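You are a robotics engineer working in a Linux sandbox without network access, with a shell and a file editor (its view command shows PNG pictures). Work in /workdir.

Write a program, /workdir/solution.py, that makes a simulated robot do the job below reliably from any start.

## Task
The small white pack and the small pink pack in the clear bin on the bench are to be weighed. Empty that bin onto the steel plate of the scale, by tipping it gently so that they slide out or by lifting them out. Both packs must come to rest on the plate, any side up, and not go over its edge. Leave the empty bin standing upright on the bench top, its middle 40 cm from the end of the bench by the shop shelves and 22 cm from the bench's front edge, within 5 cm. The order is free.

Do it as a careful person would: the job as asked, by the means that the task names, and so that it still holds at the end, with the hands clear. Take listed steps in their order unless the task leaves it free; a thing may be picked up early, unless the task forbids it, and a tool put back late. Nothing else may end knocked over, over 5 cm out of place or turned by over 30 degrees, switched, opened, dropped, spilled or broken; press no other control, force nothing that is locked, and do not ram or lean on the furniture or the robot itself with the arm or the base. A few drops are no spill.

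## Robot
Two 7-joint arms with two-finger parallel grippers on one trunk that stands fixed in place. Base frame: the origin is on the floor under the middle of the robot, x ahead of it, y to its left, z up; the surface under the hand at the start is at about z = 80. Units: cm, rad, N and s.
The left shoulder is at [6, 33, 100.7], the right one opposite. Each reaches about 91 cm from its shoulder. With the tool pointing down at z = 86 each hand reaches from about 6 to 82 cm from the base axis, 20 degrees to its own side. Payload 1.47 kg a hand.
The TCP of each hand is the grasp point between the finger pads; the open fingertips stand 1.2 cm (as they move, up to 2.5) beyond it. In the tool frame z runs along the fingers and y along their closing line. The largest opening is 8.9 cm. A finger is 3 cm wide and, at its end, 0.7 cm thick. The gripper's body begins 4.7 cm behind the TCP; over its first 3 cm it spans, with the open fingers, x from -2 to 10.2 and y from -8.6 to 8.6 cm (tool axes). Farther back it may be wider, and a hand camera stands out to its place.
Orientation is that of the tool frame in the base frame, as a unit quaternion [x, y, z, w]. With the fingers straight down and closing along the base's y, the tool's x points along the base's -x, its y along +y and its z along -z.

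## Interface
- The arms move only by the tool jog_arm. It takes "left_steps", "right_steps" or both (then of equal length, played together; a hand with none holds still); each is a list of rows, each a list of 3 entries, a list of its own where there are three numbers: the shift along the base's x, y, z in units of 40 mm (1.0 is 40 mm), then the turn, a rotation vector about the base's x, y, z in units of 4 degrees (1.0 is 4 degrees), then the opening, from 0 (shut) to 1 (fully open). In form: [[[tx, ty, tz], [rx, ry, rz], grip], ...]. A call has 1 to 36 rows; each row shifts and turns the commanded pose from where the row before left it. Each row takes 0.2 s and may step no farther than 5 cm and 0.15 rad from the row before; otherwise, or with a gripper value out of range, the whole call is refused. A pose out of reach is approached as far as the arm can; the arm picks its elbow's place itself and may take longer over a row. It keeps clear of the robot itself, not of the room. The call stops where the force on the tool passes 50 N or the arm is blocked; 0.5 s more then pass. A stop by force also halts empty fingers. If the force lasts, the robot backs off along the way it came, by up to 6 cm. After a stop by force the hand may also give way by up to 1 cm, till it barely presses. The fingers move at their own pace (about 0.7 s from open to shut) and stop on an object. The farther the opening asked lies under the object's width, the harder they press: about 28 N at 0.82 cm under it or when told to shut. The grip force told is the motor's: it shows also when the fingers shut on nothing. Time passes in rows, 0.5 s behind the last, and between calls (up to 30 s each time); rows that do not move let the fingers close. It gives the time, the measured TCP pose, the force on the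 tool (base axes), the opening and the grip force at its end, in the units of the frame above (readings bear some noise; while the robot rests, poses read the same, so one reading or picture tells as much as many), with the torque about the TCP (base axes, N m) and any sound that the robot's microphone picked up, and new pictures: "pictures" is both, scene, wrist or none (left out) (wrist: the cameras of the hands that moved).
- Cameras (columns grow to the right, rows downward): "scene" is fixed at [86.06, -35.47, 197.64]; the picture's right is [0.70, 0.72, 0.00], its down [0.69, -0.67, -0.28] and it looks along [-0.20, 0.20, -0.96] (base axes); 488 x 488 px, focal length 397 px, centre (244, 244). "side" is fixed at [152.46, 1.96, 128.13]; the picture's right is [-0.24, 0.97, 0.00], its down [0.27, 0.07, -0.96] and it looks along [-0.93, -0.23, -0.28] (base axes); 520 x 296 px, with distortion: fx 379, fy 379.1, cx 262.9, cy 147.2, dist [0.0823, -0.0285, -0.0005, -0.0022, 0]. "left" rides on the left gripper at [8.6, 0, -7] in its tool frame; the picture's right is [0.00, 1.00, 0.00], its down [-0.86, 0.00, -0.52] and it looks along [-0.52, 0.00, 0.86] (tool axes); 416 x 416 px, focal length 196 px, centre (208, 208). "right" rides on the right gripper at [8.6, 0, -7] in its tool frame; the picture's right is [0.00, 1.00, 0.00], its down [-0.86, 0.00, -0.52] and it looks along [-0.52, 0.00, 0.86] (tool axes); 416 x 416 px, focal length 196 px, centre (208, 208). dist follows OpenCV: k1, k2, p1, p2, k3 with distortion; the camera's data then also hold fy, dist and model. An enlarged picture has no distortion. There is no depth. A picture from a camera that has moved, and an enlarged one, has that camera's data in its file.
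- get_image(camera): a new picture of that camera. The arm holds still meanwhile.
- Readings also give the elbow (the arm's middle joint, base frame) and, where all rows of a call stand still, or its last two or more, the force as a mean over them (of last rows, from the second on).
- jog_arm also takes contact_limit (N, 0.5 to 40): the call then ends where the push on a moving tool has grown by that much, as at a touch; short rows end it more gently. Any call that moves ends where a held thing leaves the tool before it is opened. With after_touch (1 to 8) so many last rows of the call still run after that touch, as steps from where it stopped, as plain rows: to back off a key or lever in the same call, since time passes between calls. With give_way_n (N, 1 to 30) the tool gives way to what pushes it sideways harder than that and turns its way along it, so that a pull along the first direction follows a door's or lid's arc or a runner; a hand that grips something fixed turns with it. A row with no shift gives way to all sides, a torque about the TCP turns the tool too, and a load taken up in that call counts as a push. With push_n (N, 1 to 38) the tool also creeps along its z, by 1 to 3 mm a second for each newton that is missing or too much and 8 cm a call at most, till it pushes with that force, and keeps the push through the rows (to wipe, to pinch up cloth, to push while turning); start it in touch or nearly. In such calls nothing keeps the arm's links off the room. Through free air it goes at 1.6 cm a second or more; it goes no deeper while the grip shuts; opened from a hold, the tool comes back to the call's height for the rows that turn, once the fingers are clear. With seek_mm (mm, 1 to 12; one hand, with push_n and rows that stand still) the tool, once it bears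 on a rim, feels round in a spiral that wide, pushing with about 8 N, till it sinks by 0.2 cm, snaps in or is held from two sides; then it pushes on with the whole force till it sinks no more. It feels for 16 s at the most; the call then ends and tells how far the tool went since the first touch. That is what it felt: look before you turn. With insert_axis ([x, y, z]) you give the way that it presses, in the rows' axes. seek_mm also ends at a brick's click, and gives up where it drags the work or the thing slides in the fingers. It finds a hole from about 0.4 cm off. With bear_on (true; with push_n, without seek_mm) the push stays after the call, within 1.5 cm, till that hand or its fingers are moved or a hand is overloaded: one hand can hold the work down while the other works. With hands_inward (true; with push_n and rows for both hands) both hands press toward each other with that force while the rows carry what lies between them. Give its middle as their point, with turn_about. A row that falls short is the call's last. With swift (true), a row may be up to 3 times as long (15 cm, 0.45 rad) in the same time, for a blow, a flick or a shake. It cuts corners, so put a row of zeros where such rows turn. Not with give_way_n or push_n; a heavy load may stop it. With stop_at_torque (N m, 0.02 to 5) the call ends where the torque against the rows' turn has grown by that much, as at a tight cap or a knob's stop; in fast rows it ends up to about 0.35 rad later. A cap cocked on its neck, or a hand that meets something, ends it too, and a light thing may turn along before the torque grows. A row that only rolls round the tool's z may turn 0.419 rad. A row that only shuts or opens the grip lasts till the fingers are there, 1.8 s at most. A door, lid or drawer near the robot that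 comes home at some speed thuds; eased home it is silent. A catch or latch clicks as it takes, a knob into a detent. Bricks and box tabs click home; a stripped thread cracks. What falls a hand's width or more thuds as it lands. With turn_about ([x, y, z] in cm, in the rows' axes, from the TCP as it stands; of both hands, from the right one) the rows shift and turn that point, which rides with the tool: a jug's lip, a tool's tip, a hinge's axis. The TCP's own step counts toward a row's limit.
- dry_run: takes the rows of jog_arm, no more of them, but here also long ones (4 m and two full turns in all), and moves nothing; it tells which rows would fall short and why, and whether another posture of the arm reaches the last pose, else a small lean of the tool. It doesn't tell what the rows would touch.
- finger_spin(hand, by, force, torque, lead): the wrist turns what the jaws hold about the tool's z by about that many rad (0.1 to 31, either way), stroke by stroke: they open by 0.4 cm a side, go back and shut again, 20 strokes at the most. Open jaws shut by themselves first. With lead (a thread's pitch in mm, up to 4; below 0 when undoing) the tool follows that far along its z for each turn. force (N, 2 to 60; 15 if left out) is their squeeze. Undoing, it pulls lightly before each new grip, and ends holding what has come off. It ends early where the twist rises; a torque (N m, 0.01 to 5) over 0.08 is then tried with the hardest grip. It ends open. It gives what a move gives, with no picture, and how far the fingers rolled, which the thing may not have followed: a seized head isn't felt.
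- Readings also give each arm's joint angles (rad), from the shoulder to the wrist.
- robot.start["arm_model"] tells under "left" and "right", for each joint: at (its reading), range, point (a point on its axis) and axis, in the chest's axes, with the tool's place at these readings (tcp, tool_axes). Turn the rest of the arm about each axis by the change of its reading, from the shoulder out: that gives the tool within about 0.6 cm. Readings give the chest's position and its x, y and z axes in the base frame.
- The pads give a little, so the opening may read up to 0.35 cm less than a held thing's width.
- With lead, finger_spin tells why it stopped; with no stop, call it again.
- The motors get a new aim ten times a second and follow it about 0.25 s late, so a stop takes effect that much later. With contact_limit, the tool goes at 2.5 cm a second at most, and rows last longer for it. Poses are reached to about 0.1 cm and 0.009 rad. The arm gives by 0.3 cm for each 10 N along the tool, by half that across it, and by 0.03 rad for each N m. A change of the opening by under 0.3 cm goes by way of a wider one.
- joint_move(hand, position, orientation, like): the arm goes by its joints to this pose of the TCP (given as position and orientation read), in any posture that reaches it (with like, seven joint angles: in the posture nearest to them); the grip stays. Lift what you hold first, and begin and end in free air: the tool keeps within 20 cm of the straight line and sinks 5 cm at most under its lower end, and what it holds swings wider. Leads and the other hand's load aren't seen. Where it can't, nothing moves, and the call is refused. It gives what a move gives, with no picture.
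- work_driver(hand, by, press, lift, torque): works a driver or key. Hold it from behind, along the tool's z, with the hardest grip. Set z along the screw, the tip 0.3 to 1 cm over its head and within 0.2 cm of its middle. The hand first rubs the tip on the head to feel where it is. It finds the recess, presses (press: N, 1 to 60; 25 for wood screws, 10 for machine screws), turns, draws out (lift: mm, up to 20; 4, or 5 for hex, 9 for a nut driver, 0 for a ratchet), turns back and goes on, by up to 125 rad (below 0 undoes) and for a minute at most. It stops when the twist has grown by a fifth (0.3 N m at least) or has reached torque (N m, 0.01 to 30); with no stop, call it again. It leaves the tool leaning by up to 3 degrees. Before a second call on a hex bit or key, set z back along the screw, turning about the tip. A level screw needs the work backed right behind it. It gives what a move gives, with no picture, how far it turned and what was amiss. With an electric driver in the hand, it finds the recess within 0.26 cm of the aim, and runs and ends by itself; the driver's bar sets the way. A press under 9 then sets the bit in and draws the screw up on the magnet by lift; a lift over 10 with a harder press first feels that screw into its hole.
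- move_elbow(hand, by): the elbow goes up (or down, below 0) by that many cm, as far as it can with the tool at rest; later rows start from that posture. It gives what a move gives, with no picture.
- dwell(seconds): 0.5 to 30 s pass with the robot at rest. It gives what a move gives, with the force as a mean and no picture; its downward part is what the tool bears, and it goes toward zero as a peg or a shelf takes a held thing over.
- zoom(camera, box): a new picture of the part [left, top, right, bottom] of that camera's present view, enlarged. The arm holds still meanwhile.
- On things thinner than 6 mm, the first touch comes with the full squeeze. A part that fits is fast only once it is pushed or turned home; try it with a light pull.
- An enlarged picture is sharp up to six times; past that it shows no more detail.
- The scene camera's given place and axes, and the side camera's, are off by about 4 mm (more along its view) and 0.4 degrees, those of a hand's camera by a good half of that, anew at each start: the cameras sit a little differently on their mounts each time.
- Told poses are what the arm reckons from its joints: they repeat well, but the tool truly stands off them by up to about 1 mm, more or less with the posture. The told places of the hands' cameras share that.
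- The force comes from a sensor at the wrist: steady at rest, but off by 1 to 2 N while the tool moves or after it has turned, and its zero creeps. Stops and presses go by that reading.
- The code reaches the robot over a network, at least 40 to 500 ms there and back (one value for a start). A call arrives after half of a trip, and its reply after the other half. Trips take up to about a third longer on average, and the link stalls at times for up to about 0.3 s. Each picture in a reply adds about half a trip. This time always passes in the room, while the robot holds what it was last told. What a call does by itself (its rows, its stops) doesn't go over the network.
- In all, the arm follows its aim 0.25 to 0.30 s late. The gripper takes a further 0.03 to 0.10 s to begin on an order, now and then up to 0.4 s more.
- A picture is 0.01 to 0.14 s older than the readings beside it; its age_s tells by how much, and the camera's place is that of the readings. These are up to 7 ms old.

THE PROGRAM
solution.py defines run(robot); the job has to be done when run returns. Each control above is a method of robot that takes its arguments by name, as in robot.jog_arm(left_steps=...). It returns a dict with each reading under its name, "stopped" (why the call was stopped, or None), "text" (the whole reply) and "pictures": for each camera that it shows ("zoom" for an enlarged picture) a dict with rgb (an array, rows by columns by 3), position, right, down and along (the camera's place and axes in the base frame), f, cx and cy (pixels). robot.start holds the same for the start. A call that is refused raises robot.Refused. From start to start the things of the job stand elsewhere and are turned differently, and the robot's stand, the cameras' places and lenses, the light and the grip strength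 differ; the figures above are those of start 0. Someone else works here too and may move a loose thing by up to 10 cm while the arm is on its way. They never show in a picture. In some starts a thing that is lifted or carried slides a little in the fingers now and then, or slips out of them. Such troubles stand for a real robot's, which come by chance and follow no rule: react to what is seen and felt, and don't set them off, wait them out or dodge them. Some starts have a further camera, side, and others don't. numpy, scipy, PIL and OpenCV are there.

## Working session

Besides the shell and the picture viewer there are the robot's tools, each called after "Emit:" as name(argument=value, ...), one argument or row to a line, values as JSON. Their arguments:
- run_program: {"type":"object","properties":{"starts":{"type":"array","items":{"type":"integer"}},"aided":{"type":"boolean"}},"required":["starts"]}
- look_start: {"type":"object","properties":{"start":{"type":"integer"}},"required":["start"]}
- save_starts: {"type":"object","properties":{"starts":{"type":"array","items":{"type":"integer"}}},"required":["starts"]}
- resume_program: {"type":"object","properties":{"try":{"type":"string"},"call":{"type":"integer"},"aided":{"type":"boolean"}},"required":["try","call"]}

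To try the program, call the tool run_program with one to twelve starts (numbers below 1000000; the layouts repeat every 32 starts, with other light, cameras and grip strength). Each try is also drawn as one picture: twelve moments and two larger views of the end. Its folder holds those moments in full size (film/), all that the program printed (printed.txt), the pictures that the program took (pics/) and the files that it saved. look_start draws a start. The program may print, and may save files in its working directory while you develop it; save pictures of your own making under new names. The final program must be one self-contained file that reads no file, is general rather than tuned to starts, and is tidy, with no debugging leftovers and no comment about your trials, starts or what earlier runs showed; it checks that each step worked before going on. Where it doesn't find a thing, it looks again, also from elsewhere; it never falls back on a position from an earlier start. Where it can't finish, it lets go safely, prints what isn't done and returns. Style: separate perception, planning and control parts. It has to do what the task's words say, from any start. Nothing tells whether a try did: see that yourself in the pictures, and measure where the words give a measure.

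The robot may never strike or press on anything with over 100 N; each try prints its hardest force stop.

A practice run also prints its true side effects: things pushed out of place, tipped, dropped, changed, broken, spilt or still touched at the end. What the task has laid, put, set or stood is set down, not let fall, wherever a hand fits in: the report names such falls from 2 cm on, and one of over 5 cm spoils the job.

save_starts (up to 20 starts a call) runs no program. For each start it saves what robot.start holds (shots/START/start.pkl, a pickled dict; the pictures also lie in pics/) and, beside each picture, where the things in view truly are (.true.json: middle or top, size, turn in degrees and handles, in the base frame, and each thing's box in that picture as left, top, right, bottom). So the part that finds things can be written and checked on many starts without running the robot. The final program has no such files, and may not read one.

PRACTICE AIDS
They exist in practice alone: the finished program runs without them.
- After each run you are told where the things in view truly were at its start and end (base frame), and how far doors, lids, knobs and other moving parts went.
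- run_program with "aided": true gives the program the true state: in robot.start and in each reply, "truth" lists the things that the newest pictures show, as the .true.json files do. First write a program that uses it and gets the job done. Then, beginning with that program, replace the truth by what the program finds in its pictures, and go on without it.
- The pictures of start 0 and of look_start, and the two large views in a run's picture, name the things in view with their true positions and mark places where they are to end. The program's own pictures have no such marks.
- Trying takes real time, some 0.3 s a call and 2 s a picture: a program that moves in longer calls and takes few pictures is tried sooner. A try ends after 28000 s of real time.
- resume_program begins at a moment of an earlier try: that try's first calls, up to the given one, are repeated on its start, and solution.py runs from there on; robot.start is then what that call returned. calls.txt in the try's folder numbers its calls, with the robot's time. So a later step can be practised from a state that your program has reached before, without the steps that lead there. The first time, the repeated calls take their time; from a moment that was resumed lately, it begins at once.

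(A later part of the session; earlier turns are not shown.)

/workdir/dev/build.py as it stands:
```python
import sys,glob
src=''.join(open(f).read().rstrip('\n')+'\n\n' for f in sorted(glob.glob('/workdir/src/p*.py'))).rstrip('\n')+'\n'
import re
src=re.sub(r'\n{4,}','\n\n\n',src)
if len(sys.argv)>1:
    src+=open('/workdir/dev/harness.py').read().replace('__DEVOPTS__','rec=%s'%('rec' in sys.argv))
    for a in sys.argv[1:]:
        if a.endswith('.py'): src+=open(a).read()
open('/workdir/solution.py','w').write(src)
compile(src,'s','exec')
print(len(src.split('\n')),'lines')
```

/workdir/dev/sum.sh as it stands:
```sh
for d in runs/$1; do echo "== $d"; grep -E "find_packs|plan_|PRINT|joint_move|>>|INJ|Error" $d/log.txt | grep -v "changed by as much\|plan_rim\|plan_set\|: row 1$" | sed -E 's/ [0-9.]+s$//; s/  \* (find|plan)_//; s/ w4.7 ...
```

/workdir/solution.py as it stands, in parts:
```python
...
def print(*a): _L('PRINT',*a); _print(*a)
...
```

Emit:
run_program(
  starts=[210,211,212,213,215,216,217,218],
)

```text
start 210: the program ran to its end; ended at 192 s after 100 calls; force stops 0; side effects: none; picture: runs/015_start210/film.png
truly, at the start (base frame, cm): milk biscuit pack middle [49.0, -2.4, 81.9], turned -90.0 degrees; scale platter top [83.0, -44.0, 89.1], turned -90.0 degrees; peach biscuit pack middle [62.0, -2.4, 81.9], turned -90.0 degrees; rose cake bin middle [54.9, -2.4, 86.2], turned -90.0 degrees; weighing bench top [41.0, -21.0, 80.0], turned -90.0 degrees; bars key middle [64.2, -31.8, 88.0], slid to -0.0 (shut 0.0, open 0.3); calculator middle [42.0, -40.4, 81.0], turned -90.0 degrees; bags key middle [64.2, -36.8, 88.0], slid to -0.0 (shut 0.0, open 0.3)
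truly, at the end (base frame, cm): milk biscuit pack middle [79.1, -38.7, 90.6], turned -90.0 degrees; scale platter top [83.0, -44.0, 89.1], turned -90.0 degrees; peach biscuit pack middle [80.2, -49.2, 90.6], turned -90.0 degrees; rose cake bin middle [48.5, 29.2, 86.2], turned -90.0 degrees; weighing bench top [41.0, -21.0, 80.0], turned -90.0 degrees; bars key middle [64.2, -31.8, 88.0], slid to -0.0 (shut 0.0, open 0.3); bags key middle [64.2, -36.8, 88.0], slid to -0.0 (shut 0.0, open 0.3); calculator middle [42.0, -40.4, 81.0], turned -90.0 degrees; crackers key middle [64.2, -41.7, 88.0], slid to -0.0 (shut 0.0, open 0.3); tare key middle [64.2, -46.7, 88.0], slid to -0.0 (shut 0.0, open 0.3); print key middle [64.2, -51.6, 88.0], slid to -0.0 (shut 0.0, open 0.3); scale power switch middle [65.4, -56.3, 88.5], slid to 2.4 (shut 0.0, open 2.4)
truly, parts that move: bars key slides from 0 (shut) to 3 (open) mm: -0 at the start, -0 to -0 on the way, -0 at the end; bags key slides from 0 (shut) to 3 (open) mm: -0 at the start, -0 to -0 on the way, -0 at the end; crackers key slides from 0 (shut) to 3 (open) mm: -0 at the start, -0 to -0 on the way, -0 at the end; tare key slides from 0 (shut) to 3 (open) mm: -0 at the start, -0 to -0 on the way, -0 at the end; print key slides from 0 (shut) to 3 (open) mm: -0 at the start, -0 to -0 on the way, -0 at the end; scale power switch slides from 0 (shut) to 24 (open) mm: 24 at the start, 24 to 24 on the way, 24 at the end; scale platter slides from -2 (shut) to 6 (open) mm: 0 at the start, 0 to 0.1 on the way, 0 at the end; label roll lid turns from 0 (shut) to 105 (open) degrees: -0 at the start, -0 to -0 on the way, -0 at the end
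Both packs lie on the plate, and the empty bin stands at its place.

start 211: the program ran to its end; ended at 181 s after 99 calls; force stops 0; side effects: none; picture: runs/015_start211/film.png
truly, at the start (base frame, cm): milk biscuit pack middle [44.0, -2.5, 81.9], turned -90.0 degrees; scale platter top [78.0, -44.0, 89.1], turned -90.0 degrees; peach biscuit pack middle [57.0, -2.5, 81.9], turned -90.0 degrees; rose cake bin middle [49.9, -2.5, 86.2], turned -90.0 degrees; weighing bench top [36.0, -21.0, 80.0], turned -90.0 degrees; bars key middle [59.2, -31.9, 88.0], slid to -0.0 (shut 0.0, open 0.3); bags key middle [59.2, -36.8, 88.0], slid to -0.0 (shut 0.0, open 0.3); calculator middle [37.0, -40.5, 81.0], turned -90.0 degrees; crackers key middle [59.2, -41.8, 88.0], slid to -0.0 (shut 0.0, open 0.3)
truly, at the end (base frame, cm): milk biscuit pack middle [76.3, -38.4, 90.6], turned -90.0 degrees; scale platter top [78.0, -44.0, 89.1], turned -90.0 degrees; peach biscuit pack middle [76.3, -48.9, 90.6], turned -91.0 degrees; rose cake bin middle [43.5, 28.6, 86.2], turned -91.0 degrees; weighing bench top [36.0, -21.0, 80.0], turned -90.0 degrees; bars key middle [59.2, -31.9, 88.0], slid to -0.0 (shut 0.0, open 0.3); bags key middle [59.2, -36.8, 88.0], slid to -0.0 (shut 0.0, open 0.3); crackers key middle [59.2, -41.8, 88.0], slid to -0.0 (shut 0.0, open 0.3); calculator middle [37.0, -40.5, 81.0], turned -90.0 degrees; tare key middle [59.2, -46.7, 88.0], slid to -0.0 (shut 0.0, open 0.3); print key middle [59.2, -51.7, 88.0], slid to -0.0 (shut 0.0, open 0.3); scale power switch middle [60.4, -56.3, 88.5], slid to 2.4 (shut 0.0, open 2.4)
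truly, parts that move: bars key slides from 0 (shut) to 3 (open) mm: -0 at the start, -0 to -0 on the way, -0 at the end; bags key slides from 0 (shut) to 3 (open) mm: -0 at the start, -0 to -0 on the way, -0 at the end; crackers key slides from 0 (shut) to 3 (open) mm: -0 at the start, -0 to -0 on the way, -0 at the end; tare key slides from 0 (shut) to 3 (open) mm: -0 at the start, -0 to -0 on the way, -0 at the end; print key slides from 0 (shut) to 3 (open) mm: -0 at the start, -0 to -0 on the way, -0 at the end; scale power switch slides from 0 (shut) to 24 (open) mm: 24 at the start, 24 to 24 on the way, 24 at the end; scale platter slides from -2 (shut) to 6 (open) mm: 0 at the start, 0 to 0.1 on the way, 0 at the end; label roll lid turns from 0 (shut) to 105 (open) degrees: -0 at the start, -0 to -0 on the way, -0 at the end
Both packs lie on the plate, and the empty bin stands at its place.

start 212: the program ran to its end; ended at 177 s after 101 calls; force stops 0; side effects: none; picture: runs/015_start212/film.png
truly, at the start (base frame, cm): milk biscuit pack middle [49.0, 8.5, 81.9], turned -90.0 degrees; scale platter top [83.0, -44.0, 89.1], turned -90.0 degrees; peach biscuit pack middle [62.0, 8.5, 81.9], turned -90.0 degrees; rose cake bin middle [54.9, 8.5, 86.2], turned -90.0 degrees; weighing bench top [41.0, -21.0, 80.0], turned -90.0 degrees; calculator middle [42.0, -29.5, 81.0], turned -90.0 degrees; bars key middle [64.2, -31.8, 88.0], slid to -0.0 (shut 0.0, open 0.3)
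truly, at the end (base frame, cm): milk biscuit pack middle [79.1, -38.5, 90.6], turned -89.0 degrees; scale platter top [83.0, -44.0, 89.1], turned -90.0 degrees; peach biscuit pack middle [80.6, -49.0, 90.6], turned -90.0 degrees; rose cake bin middle [48.2, 29.3, 86.2], turned -91.0 degrees; weighing bench top [41.0, -21.0, 80.0], turned -90.0 degrees; calculator middle [42.0, -29.5, 81.0], turned -90.0 degrees; bars key middle [64.2, -31.8, 88.0], slid to -0.0 (shut 0.0, open 0.3); bags key middle [64.2, -36.8, 88.0], slid to -0.0 (shut 0.0, open 0.3); crackers key middle [64.2, -41.7, 88.0], slid to -0.0 (shut 0.0, open 0.3); tare key middle [64.2, -46.7, 88.0], slid to -0.0 (shut 0.0, open 0.3); print key middle [64.2, -51.6, 88.0], slid to -0.0 (shut 0.0, open 0.3); scale power switch middle [65.4, -56.3, 88.5], slid to 2.4 (shut 0.0, open 2.4)
truly, parts that move: bars key slides from 0 (shut) to 3 (open) mm: -0 at the start, -0 to -0 on the way, -0 at the end; bags key slides from 0 (shut) to 3 (open) mm: -0 at the start, -0 to -0 on the way, -0 at the end; crackers key slides from 0 (shut) to 3 (open) mm: -0 at the start, -0 to -0 on the way, -0 at the end; tare key slides from 0 (shut) to 3 (open) mm: -0 at the start, -0 to -0 on the way, -0 at the end; print key slides from 0 (shut) to 3 (open) mm: -0 at the start, -0 to -0 on the way, -0 at the end; scale power switch slides from 0 (shut) to 24 (open) mm: 24 at the start, 24 to 24 on the way, 24 at the end; scale platter slides from -2 (shut) to 6 (open) mm: 0 at the start, 0 to 0.1 on the way, 0 at the end; label roll lid turns from 0 (shut) to 105 (open) degrees: -0 at the start, -0 to -0 on the way, -0 at the end
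Both packs lie on the plate, and the empty bin stands at its place.

start 213: the program ran to its end; ended at 185 s after 99 calls; force stops 0; side effects: none; picture: runs/015_start213/film.png
truly, at the start (base frame, cm): milk biscuit pack middle [49.0, 3.2, 81.9], turned -90.0 degrees; scale platter top [83.0, -49.0, 89.1], turned -90.0 degrees; peach biscuit pack middle [62.0, 3.2, 81.9], turned -90.0 degrees; rose cake bin middle [54.9, 3.2, 86.2], turned -90.0 degrees; weighing bench top [41.0, -26.0, 80.0], turned -90.0 degrees; calculator middle [42.0, -34.8, 81.0], turned -90.0 degrees; bars key middle [64.2, -36.9, 88.0], slid to -0.0 (shut 0.0, open 0.3)
truly, at the end (base frame, cm): milk biscuit pack middle [79.2, -43.3, 90.6], turned -90.0 degrees; scale platter top [83.0, -49.0, 89.1], turned -90.0 degrees; peach biscuit pack middle [79.0, -53.8, 90.6], turned -90.0 degrees; rose cake bin middle [48.7, 24.3, 86.2], turned -90.0 degrees; weighing bench top [41.0, -26.0, 80.0], turned -90.0 degrees; calculator middle [42.0, -34.8, 81.0], turned -90.0 degrees; bars key middle [64.2, -36.9, 88.0], slid to -0.0 (shut 0.0, open 0.3); bags key middle [64.2, -41.8, 88.0], slid to -0.0 (shut 0.0, open 0.3); crackers key middle [64.2, -46.8, 88.0], slid to -0.0 (shut 0.0, open 0.3); tare key middle [64.2, -51.7, 88.0], slid to -0.0 (shut 0.0, open 0.3); print key middle [64.2, -56.7, 88.0], slid to -0.0 (shut 0.0, open 0.3)
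truly, parts that move: bars key slides from 0 (shut) to 3 (open) mm: -0 at the start, -0 to -0 on the way, -0 at the end; bags key slides from 0 (shut) to 3 (open) mm: -0 at the start, -0 to -0 on the way, -0 at the end; crackers key slides from 0 (shut) to 3 (open) mm: -0 at the start, -0 to -0 on the way, -0 at the end; tare key slides from 0 (shut) to 3 (open) mm: -0 at the start, -0 to -0 on the way, -0 at the end; print key slides from 0 (shut) to 3 (open) mm: -0 at the start, -0 to -0 on the way, -0 at the end; scale power switch slides from 0 (shut) to 24 (open) mm: 24 at the start, 24 to 24 on the way, 24 at the end; scale platter slides from -2 (shut) to 6 (open) mm: 0 at the start, 0 to 0.1 on the way, 0 at the end; label roll lid turns from 0 (shut) to 105 (open) degrees: -0 at the start, -0 to -0 on the way, -0 at the end
Both packs lie on the plate, and the empty bin stands at its place.

start 215: the program ran to its end; ended at 180 s after 107 calls; force stops 0; side effects: none; picture: runs/015_start215/film.png
truly, at the start (base frame, cm): milk biscuit pack middle [39.0, 12.4, 81.9], turned -90.0 degrees; scale platter top [73.0, -44.0, 89.1], turned -90.0 degrees; peach biscuit pack middle [52.0, 12.4, 81.9], turned -90.0 degrees; rose cake bin middle [44.9, 12.4, 86.2], turned -90.0 degrees; weighing bench top [31.0, -21.0, 80.0], turned -90.0 degrees; calculator middle [32.0, -25.6, 81.0], turned -90.0 degrees; bars key middle [54.2, -31.9, 88.0], slid to -0.0 (shut 0.0, open 0.3); bags key middle [54.2, -36.8, 88.0], slid to -0.0 (shut 0.0, open 0.3); crackers key middle [54.2, -41.8, 88.0], slid to -0.0 (shut 0.0, open 0.3); tare key middle [54.2, -46.7, 88.0], slid to -0.0 (shut 0.0, open 0.3)
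truly, at the end (base frame, cm): milk biscuit pack middle [70.5, -38.4, 90.6], turned -90.0 degrees; scale platter top [73.0, -44.0, 89.1], turned -90.0 degrees; peach biscuit pack middle [70.3, -48.9, 90.6], turned -90.0 degrees; rose cake bin middle [38.7, 29.1, 86.2], turned -91.0 degrees; weighing bench top [31.0, -21.0, 80.0], turned -90.0 degrees; bars key middle [54.2, -31.9, 88.0], slid to -0.0 (shut 0.0, open 0.3); bags key middle [54.2, -36.8, 88.0], slid to -0.0 (shut 0.0, open 0.3); crackers key middle [54.2, -41.8, 88.0], slid to -0.0 (shut 0.0, open 0.3); tare key middle [54.2, -46.7, 88.0], slid to -0.0 (shut 0.0, open 0.3); calculator middle [32.0, -25.6, 81.0], turned -90.0 degrees; print key middle [54.2, -51.7, 88.0], slid to -0.0 (shut 0.0, open 0.3); scale power switch middle [55.4, -56.3, 88.5], slid to 2.4 (shut 0.0, open 2.4); price scale middle [71.1, -49.0, 99.2], turned -90.0 degrees; scale platter middle [73.0, -44.0, 88.9], slid to 0.0 (shut -0.2, open 0.6)
truly, parts that move: bars key slides from 0 (shut) to 3 (open) mm: -0 at the start, -0 to -0 on the way, -0 at the end; bags key slides from 0 (shut) to 3 (open) mm: -0 at the start, -0 to -0 on the way, -0 at the end; crackers key slides from 0 (shut) to 3 (open) mm: -0 at the start, -0 to -0 on the way, -0 at the end; tare key slides from 0 (shut) to 3 (open) mm: -0 at the start, -0 to -0 on the way, -0 at the end; print key slides from 0 (shut) to 3 (open) mm: -0 at the start, -0 to -0 on the way, -0 at the end; scale power switch slides from 0 (shut) to 24 (open) mm: 24 at the start, 24 to 24 on the way, 24 at the end; scale platter slides from -2 (shut) to 6 (open) mm: 0 at the start, 0 to 0.1 on the way, 0 at the end; label roll lid turns from 0 (shut) to 105 (open) degrees: -0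 at the start, -0 to -0 on the way, -0 at the end
Both packs lie on the plate, and the empty bin stands at its place.

start 216: the program ran to its end; ended at 220 s after 101 calls; force stops 0; side effects: none; picture: runs/015_start216/film.png
truly, at the start (base frame, cm): milk biscuit pack middle [39.0, 8.0, 81.9], turned -90.0 degrees; scale platter top [73.0, -44.0, 89.1], turned -90.0 degrees; peach biscuit pack middle [52.0, 8.0, 81.9], turned -90.0 degrees; rose cake bin middle [44.9, 8.0, 86.2], turned -90.0 degrees; weighing bench top [31.0, -21.0, 80.0], turned -90.0 degrees; calculator middle [32.0, -30.0, 81.0], turned -90.0 degrees; bars key middle [54.2, -31.9, 88.0], slid to -0.0 (shut 0.0, open 0.3); bags key middle [54.2, -36.8, 88.0], slid to -0.0 (shut 0.0, open 0.3); crackers key middle [54.2, -41.8, 88.0], slid to -0.0 (shut 0.0, open 0.3); tare key middle [54.2, -46.7, 88.0], slid to -0.0 (shut 0.0, open 0.3)
truly, at the end (base frame, cm): milk biscuit pack middle [70.8, -38.6, 90.6], turned -89.0 degrees; scale platter top [73.0, -44.0, 89.1], turned -90.0 degrees; peach biscuit pack middle [70.7, -48.8, 90.6], turned -90.0 degrees; rose cake bin middle [38.9, 29.0, 86.2], turned -90.0 degrees; weighing bench top [31.0, -21.0, 80.0], turned -90.0 degrees; bars key middle [54.2, -31.9, 88.0], slid to -0.0 (shut 0.0, open 0.3); bags key middle [54.2, -36.8, 88.0], slid to -0.0 (shut 0.0, open 0.3); crackers key middle [54.2, -41.8, 88.0], slid to -0.0 (shut 0.0, open 0.3); tare key middle [54.2, -46.7, 88.0], slid to -0.0 (shut 0.0, open 0.3); calculator middle [32.0, -30.0, 81.0], turned -90.0 degrees; print key middle [54.2, -51.7, 88.0], slid to -0.0 (shut 0.0, open 0.3); scale power switch middle [55.4, -56.3, 88.5],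 slid to 2.4 (shut 0.0, open 2.4); right carton flap middle [38.5, 84.4, 121.4], turned to 12.0 degrees (shut 0.0, open 270.0); price scale middle [71.1, -49.0, 99.2], turned -90.0 degrees; scale platter middle [73.0, -44.0, 88.9], slid to 0.0 (shut -0.2, open 0.6)
truly, parts that move: bars key slides from 0 (shut) to 3 (open) mm: -0 at the start, -0 to -0 on the way, -0 at the end; bags key slides from 0 (shut) to 3 (open) mm: -0 at the start, -0 to -0 on the way, -0 at the end; crackers key slides from 0 (shut) to 3 (open) mm: -0 at the start, -0 to -0 on the way, -0 at the end; tare key slides from 0 (shut) to 3 (open) mm: -0 at the start, -0 to -0 on the way, -0 at the end; print key slides from 0 (shut) to 3 (open) mm: -0 at the start, -0 to -0 on the way, -0 at the end; scale power switch slides from 0 (shut) to 24 (open) mm: 24 at the start, 24 to 24 on the way, 24 at the end; right carton flap turns from 0 (shut) to 270 (open) degrees: 12 at the start, 12 to 12 on the way, 12 at the end; scale platter slides from -2 (shut) to 6 (open) mm: 0 at the start, 0 to 0.1 on the way, 0 at the end
Both packs lie on the plate, and the empty bin stands at its place.

start 217: the program ran to its end; ended at 211 s after 102 calls; force stops 0; side effects: none; picture: runs/015_start217/film.png
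truly, at the start (base frame, cm): milk biscuit pack middle [49.0, 7.8, 81.9], turned -90.0 degrees; scale platter top [83.0, -49.0, 89.1], turned -90.0 degrees; peach biscuit pack middle [62.0, 7.8, 81.9], turned -90.0 degrees; rose cake bin middle [54.9, 7.8, 86.2], turned -90.0 degrees; weighing bench top [41.0, -26.0, 80.0], turned -90.0 degrees; calculator middle [42.0, -30.2, 81.0], turned -90.0 degrees; bars key middle [64.2, -36.9, 88.0], slid to -0.0 (shut 0.0, open 0.3)
truly, at the end (base frame, cm): milk biscuit pack middle [79.0, -43.7, 90.6], turned -91.0 degrees; scale platter top [83.0, -49.0, 89.1], turned -90.0 degrees; peach biscuit pack middle [78.9, -54.2, 90.6], turned -90.0 degrees; rose cake bin middle [49.2, 24.0, 86.2], turned -90.0 degrees; weighing bench top [41.0, -26.0, 80.0], turned -90.0 degrees; calculator middle [42.0, -30.2, 81.0], turned -90.0 degrees; bars key middle [64.2, -36.9, 88.0], slid to -0.0 (shut 0.0, open 0.3); bags key middle [64.2, -41.8, 88.0], slid to -0.0 (shut 0.0, open 0.3); crackers key middle [64.2, -46.8, 88.0], slid to -0.0 (shut 0.0, open 0.3); tare key middle [64.2, -51.7, 88.0], slid to -0.0 (shut 0.0, open 0.3); print key middle [64.2, -56.7, 88.0], slid to -0.0 (shut 0.0, open 0.3)
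truly, parts that move: bars key slides from 0 (shut) to 3 (open) mm: -0 at the start, -0 to -0 on the way, -0 at the end; bags key slides from 0 (shut) to 3 (open) mm: -0 at the start, -0 to -0 on the way, -0 at the end; crackers key slides from 0 (shut) to 3 (open) mm: -0 at the start, -0 to -0 on the way, -0 at the end; tare key slides from 0 (shut) to 3 (open) mm: -0 at the start, -0 to -0 on the way, -0 at the end; print key slides from 0 (shut) to 3 (open) mm: -0 at the start, -0 to -0 on the way, -0 at the end; scale power switch slides from 0 (shut) to 24 (open) mm: 24 at the start, 24 to 24 on the way, 24 at the end; label roll lid turns from 0 (shut) to 105 (open) degrees: -0 at the start, -0 to -0 on the way, -0 at the end; scale platter slides from -2 (shut) to 6 (open) mm: 0 at the start, 0 to 0.1 on the way, 0 at the end
Both packs lie on the plate, and the empty bin stands at its place.

start 218: the program ran to its end; ended at 224 s after 103 calls; force stops 0; side effects: none; picture: runs/015_start218/film.png
truly, at the start (base frame, cm): milk biscuit pack middle [44.0, 11.3, 81.9], turned -90.0 degrees; scale platter top [78.0, -44.0, 89.1], turned -90.0 degrees; peach biscuit pack middle [57.0, 11.3, 81.9], turned -90.0 degrees; rose cake bin middle [49.9, 11.3, 86.2], turned -90.0 degrees; weighing bench top [36.0, -21.0, 80.0], turned -90.0 degrees; calculator middle [37.0, -26.7, 81.0], turned -90.0 degrees; bars key middle [59.2, -31.9, 88.0], slid to -0.0 (shut 0.0, open 0.3); bags key middle [59.2, -36.8, 88.0], slid to -0.0 (shut 0.0, open 0.3)
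truly, at the end (base frame, cm): milk biscuit pack middle [75.7, -38.2, 90.6], turned -90.0 degrees; scale platter top [78.0, -44.0, 89.1], turned -90.0 degrees; peach biscuit pack middle [75.8, -49.0, 90.6], turned -89.0 degrees; rose cake bin middle [43.6, 29.2, 86.2], turned -90.0 degrees; weighing bench top [36.0, -21.0, 80.0], turned -90.0 degrees; bars key middle [59.2, -31.9, 88.0], slid to -0.0 (shut 0.0, open 0.3); bags key middle [59.2, -36.8, 88.0], slid to -0.0 (shut 0.0, open 0.3); calculator middle [37.0, -26.7, 81.0], turned -90.0 degrees; crackers key middle [59.2, -41.8, 88.0], slid to -0.0 (shut 0.0, open 0.3); tare key middle [59.2, -46.7, 88.0], slid to -0.0 (shut 0.0, open 0.3); print key middle [59.2, -51.7, 88.0], slid to -0.0 (shut 0.0, open 0.3); scale power switch middle [60.4, -56.3, 88.5], slid to 2.4 (shut 0.0, open 2.4)
truly, parts that move: bars key slides from 0 (shut) to 3 (open) mm: -0 at the start, -0 to -0 on the way, -0 at the end; bags key slides from 0 (shut) to 3 (open) mm: -0 at the start, -0 to -0 on the way, -0 at the end; crackers key slides from 0 (shut) to 3 (open) mm: -0 at the start, -0 to -0 on the way, -0 at the end; tare key slides from 0 (shut) to 3 (open) mm: -0 at the start, -0 to -0 on the way, -0 at the end; print key slides from 0 (shut) to 3 (open) mm: -0 at the start, -0 to -0 on the way, -0 at the end; scale power switch slides from 0 (shut) to 24 (open) mm: 24 at the start, 24 to 24 on the way, 24 at the end; scale platter slides from -2 (shut) to 6 (open) mm: 0 at the start, 0 to 0.1 on the way, 0 at the end; label roll lid turns from 0 (shut) to 105 (open) degrees: -0 at the start, -0 to -0 on the way, -0 at the end
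Both packs lie on the plate, and the empty bin stands at its place.
```

```bash
cd /workdir && bash dev/sum.sh '015*' 700; for d in runs/015_*; do echo $d $(grep -c "heard" $d/log.txt) $(grep -E "find_bin|find_plate|find_bench" $d/log.txt | sed -E 's/.*find_([a-z]{3})[a-z_]* \[([0-9.]+),.*/\1 \2/' | tr '\n' ' '); done
```

```text
== runs/015_start210
packs [pink(61.8,-2.4,0.0) s0.30, white(49.1,-2.4,0.0) s0.26];packs [pink(62.1,-2.4,0.0) s0.63];grasp G[P(61.8,-2.4,83.3,0,15)];packs [pink(80.2,-49.5,0.0) z89.1 s0.46];packs [white(49.1,-2.4,0.0) s0.42];grasp G[P(48.8,-2.4,83.3,-0,15)];packs [pink(80.0,-48.8,-5.0) z89.1 s0.35, white(79.0,-39.0,5.0) z89.1 s0.27];packs [pink(80.0,-49.5,0.0) z89.1 s0.40, white(79.0,-39.5,10.0) z89.1 s0.28];packs [pink(80.0,-49.0,-5.0) z89.1 s0.43, white(79.0,-39.3,5.0) z89.1 s0.29];PRINT Both packs lie on the plate, and the empty bin stands at its place.;

== runs/015_start211
packs [pink(56.9,-2.2,-5.0) s0.42, white(44.1,-2.4,0.0) s0.25];packs [pink(56.9,-2.2,0.0) s0.57];grasp G[P(56.6,-2.2,83.3,0,15)];packs [pink(76.1,-48.9,0.0) z89.1 s0.55];packs [white(43.9,-2.2,-10.0) s0.36];grasp G[P(43.6,-2.1,83.3,-10,15)];packs [pink(76.0,-48.4,-10.0) z89.1 s0.41, white(76.0,-38.6,0.0) z89.1 s0.39];packs [pink(76.0,-48.9,0.0) z89.1 s0.58, white(76.0,-38.6,15.0) z89.1 s0.29];packs [pink(76.0,-48.6,0.0) z89.1 s0.41, white(76.0,-38.6,0.0) z89.1 s0.37];PRINT Both packs lie on the plate, and the empty bin stands at its place.;

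== runs/015_start212
packs [pink(62.2,8.7,0.0) s0.44, white(49.5,8.4,0.0) s0.28];packs [pink(62.2,8.7,0.0) s0.61];grasp G[P(61.9,8.7,83.3,0,15)];packs [pink(80.5,-49.0,0.0) z89.1 s0.57];packs [white(49.2,8.9,0.0) s0.40];grasp G[P(48.9,8.9,83.3,0,15)];packs [pink(80.7,-48.4,-5.0) z89.1 s0.42, white(79.2,-38.7,5.0) z89.1 s0.40];packs [pink(80.7,-48.9,0.0) z89.1 s0.58, white(79.4,-38.7,10.0) z89.1 s0.32];packs [pink(80.7,-48.7,0.0) z89.1 s0.42, white(79.2,-38.7,5.0) z89.1 s0.39];PRINT Both packs lie on the plate, and the empty bin stands at its place.;

== runs/015_start213
packs [pink(62.0,3.5,0.0) s0.44, white(49.2,3.8,0.0) s0.28];packs [pink(62.0,3.5,0.0) s0.55];grasp G[P(61.7,3.5,83.3,0,15)];packs [pink(78.9,-53.6,0.0) z89.1 s0.47];packs [white(49.0,3.5,0.0) s0.31];grasp G[P(48.7,3.5,83.3,0,15)];packs [pink(78.7,-53.3,0.0) z89.1 s0.40, white(79.2,-43.3,10.0) z89.1 s0.32];packs [pink(78.7,-53.5,0.0) z89.1 s0.48, white(79.0,-43.3,15.0) z89.1 s0.20];packs [pink(78.7,-53.3,0.0) z89.1 s0.39, white(79.2,-43.3,5.0) z89.1 s0.30];PRINT Both packs lie on the plate, and the empty bin stands at its place.;

== runs/015_start215
packs [pink(52.0,12.7,0.0) s0.50, white(39.0,12.7,0.0) s0.31];packs [pink(52.0,12.7,0.0) s0.57];grasp G[P(51.7,12.7,83.4,-0,20)];packs [pink(70.2,-48.6,0.0) z89.1 s0.51];packs [white(39.0,12.7,5.0) s0.41];grasp G[P(38.8,12.7,83.3,5,15)];packs [pink(70.1,-48.6,0.0) z89.1 s0.39, white(70.4,-38.6,0.0) z89.1 s0.38];packs [pink(70.1,-48.8,0.0) z89.1 s0.49, white(70.4,-38.3,10.0) z89.1 s0.21];packs [pink(70.1,-48.6,0.0) z89.1 s0.40, white(70.4,-38.6,0.0) z89.1 s0.36];PRINT Both packs lie on the plate, and the empty bin stands at its place.;

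== runs/015_start216
packs [pink(51.6,8.2,0.0) s0.40, white(39.1,8.5,0.0) s0.27];packs [pink(51.9,8.2,0.0) s0.55];grasp G[P(51.6,8.2,83.3,-0,15)];packs [pink(70.5,-48.8,0.0) z89.1 s0.51];packs [white(38.9,8.5,0.0) s0.37];grasp G[P(38.6,8.5,83.3,0,15)];packs [pink(70.5,-48.3,0.0) z89.1 s0.43, white(70.5,-38.8,0.0) z89.1 s0.36];packs [pink(70.5,-48.6,0.0) z89.1 s0.51, white(70.5,-38.6,10.0) z89.1 s0.27];packs [pink(70.5,-48.6,0.0) z89.1 s0.43, white(70.5,-38.8,0.0) z89.1 s0.35];PRINT Both packs lie on the plate, and the empty bin stands at its place.;

== runs/015_start217
packs [pink(61.5,7.7,0.0) s0.42, white(48.8,8.0,0.0) s0.26];packs [pink(61.5,7.7,0.0) s0.56];grasp G[P(61.3,7.7,83.3,-0,15)];packs [pink(78.4,-54.4,0.0) z89.1 s0.50];packs [white(48.8,8.0,0.0) s0.33];grasp G[P(48.5,8.0,83.3,-0,15)];packs [white(78.6,-44.3,0.0) z89.1 s0.33, pink(78.3,-54.0,0.0) z89.1 s0.33];packs [pink(78.3,-54.3,0.0) z89.1 s0.48, white(78.6,-44.0,10.0) z89.1 s0.21];packs [pink(78.3,-54.3,0.0) z89.1 s0.37, white(78.6,-44.3,0.0) z89.1 s0.34];PRINT Both packs lie on the plate, and the empty bin stands at its place.;

== runs/015_start218
packs [pink(56.7,11.8,0.0) s0.46, white(44.0,11.5,0.0) s0.23];packs [pink(57.0,11.5,0.0) s0.58];grasp G[P(56.7,11.5,83.3,0,15)];packs [pink(75.4,-48.7,0.0) z89.1 s0.52];packs [white(44.0,11.8,0.0) s0.37];grasp G[P(43.7,11.8,83.3,-0,15)];packs [pink(75.6,-48.4,0.0) z89.1 s0.37, white(75.3,-38.1,10.0) z89.1 s0.34];packs [pink(75.6,-48.6,0.0) z89.1 s0.51, white(75.6,-38.1,10.0) z89.1 s0.24];packs [pink(75.6,-48.4,0.0) z89.1 s0.37, white(75.3,-38.1,10.0) z89.1 s0.35];PRINT Both packs lie on the plate, and the empty bin stands at its place.;

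runs/015_start210 0 ben 0.76 pla 0.73 pla 0.90 bin 0.97 bin 0.82 bin 0.81 pla 0.90 bin 0.90 pla 0.88 bin 0.73 bin 0.66 bin 0.82 pla 0.92 pla 0.88 bin 0.92
runs/015_start211 0 ben 0.70 pla 0.80 pla 0.60 bin 0.87 bin 0.80 bin 0.82 pla 0.85 bin 0.88 pla 0.79 bin 0.70 bin 0.81 bin 0.82 pla 0.84 pla 0.83 bin 0.78
runs/015_start212 0 ben 0.80 pla 0.74 pla 0.68 bin 0.80 bin 0.77 bin 0.84 pla 0.91 bin 0.86 pla 0.91 bin 0.68 bin 0.78 bin 0.88 pla 0.94 pla 0.95 bin 0.85
runs/015_start213 0 ben 0.77 pla 0.61 pla 0.83 bin 0.62 bin 0.82 bin 0.83 pla 0.94 bin 0.91 pla 0.85 bin 0.70 bin 0.88 bin 0.76 pla 0.87 pla 0.89 bin 0.77
runs/015_start215 0 ben 0.76 pla 0.90 pla 0.65 bin 0.86 bin 0.79 bin 0.85 pla 0.86 bin 0.85 pla 0.82 bin 0.75 bin 0.70 bin 0.91 pla 0.85 pla 0.86 bin 0.89
runs/015_start216 0 ben 0.75 pla 0.76 pla 0.76 bin 0.91 bin 0.79 bin 0.81 pla 0.85 bin 0.83 pla 0.87 bin 0.68 bin 0.71 bin 0.78 pla 0.90 pla 0.87 bin 0.84
runs/015_start217 0 ben 0.73 pla 0.83 pla 0.90 bin 0.70 bin 0.87 bin 0.87 pla 0.86 bin 0.90 pla 0.87 bin 0.72 bin 0.53 bin 0.81 pla 0.88 pla 0.88 bin 0.77
runs/015_start218 0 ben 0.73 pla 0.87 pla 0.70 bin 1.00 bin 0.85 bin 0.78 pla 0.85 bin 0.83 pla 0.94 bin 0.77 bin 0.73 bin 0.91 pla 0.82 pla 0.85 bin 0.79
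```

View /workdir/runs/015_start216/film.png

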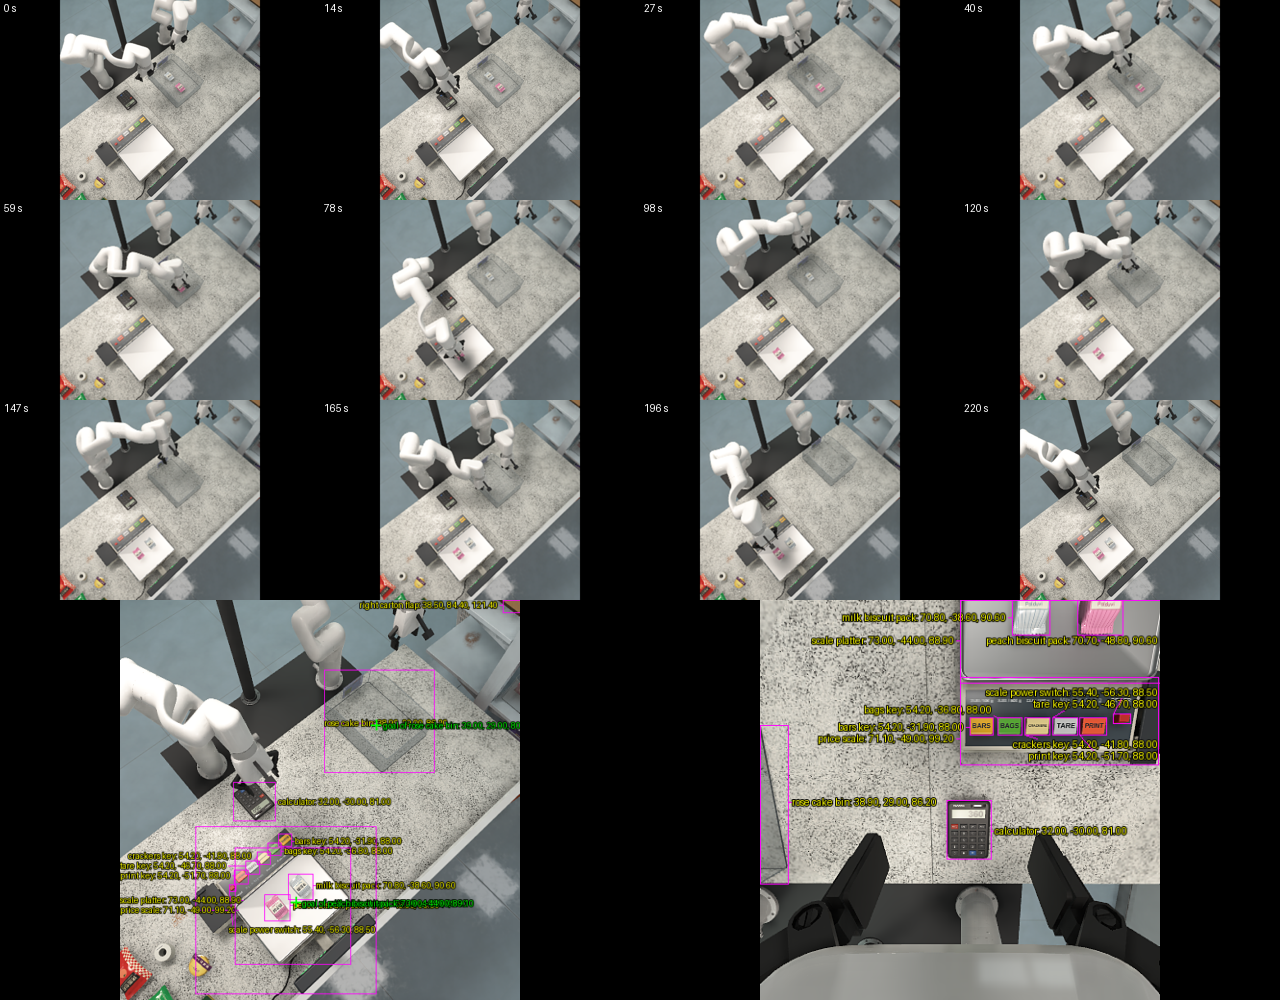

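```bash
cd /workdir && python dev/build.py && python - <<'E'
import ast,re,collections
s=open('solution.py').read(); t=ast.parse(s)
defs=set()
for n in ast.walk(t):
    if isinstance(n,(ast.FunctionDef,ast.ClassDef)): defs.add(n.name)
    if isinstance(n,ast.Name) and isinstance(n.ctx,ast.Store): defs.add(n.id)
    if isinstance(n,ast.Attribute) and isinstance(n.ctx,ast.Store): defs.add(n.attr)
    if isinstance(n,ast.alias): defs.add(n.asname or n.name)
c=collections.Counter(re.findall(r'\w+',s))
print('once:',[d for d in defs if c[d]<2])
for f in ast.walk(t):
    if isinstance(f,ast.FunctionDef):
        st={n.id for n in ast.walk(f) if isinstance(n,ast.Name) and isinstance(n.ctx,ast.Store)}|{a.arg for a in f.args.args}
        ld={n.id for n in ast.walk(f) if isinstance(n,ast.Name) and isinstance(n.ctx,ast.Load)}
        u=st-ld-{'self','_','cls'}
        if u: print('unused in',f.name,u)
for i,l in enumerate(s.split('\n'),1):
    if len(l)>120: print(i,len(l),l.strip())
E
```

```text
1308 lines
once: ['run']
162 130 packs = [Block(pack.place, (PACK_LENGTH, pack.width), pack.top_z) for colour, pack in self.packs.items() if colour != but]
372 125 self.grains = [np.dstack([view.smoothed(grain, grid.cell, z), known]) for view, (grain, known) in zip(views, grains)]
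397 141 power = [blur(view.resample(grain, self.grid, z)[..., 0] ** 2, 0.3 / self.grid.cell) for view, grain in zip(self.views, self.grains)]
526 126 packs.append(replace(pack, colour=colour_of(pack, views), foot_z=foot_z, top_z=pack.top_z - pack.foot_z + foot_z))
636 122 middle = np.array([picture["cx"], picture["cy"]]) + picture["f"] * np.array([ray @ right, ray @ down]) / (ray @ along)
654 126 ways = [(turn, pack.width, pack.width + slack, cost) for turn in (0.0, 180.0) for slack, cost in ((3.0, 0.0), (1.8, 0.4))]
686 123 dx, dy, _ = max(strokes, key=lambda stroke: sum(clearance(corners + part * stroke, walls) for part in (0.3, 0.6, 1.0)))
764 121 if all(clearance(pose.to_base(gripper_points(opening)), layout.scale_blocks()) > 0.6 for pose in poses.values()):
888 131 return self.follow({hand: [self.pose(hand), self.pose(hand).raised(by)] for hand, by in changes.items()}, speed, **options)
1292 132 if stopped or not all(map(arms.grips_something, HANDS)) or unloaded - sum(map(arms.upward_force, HANDS)) < LEAST_BIN_WEIGHT:
```

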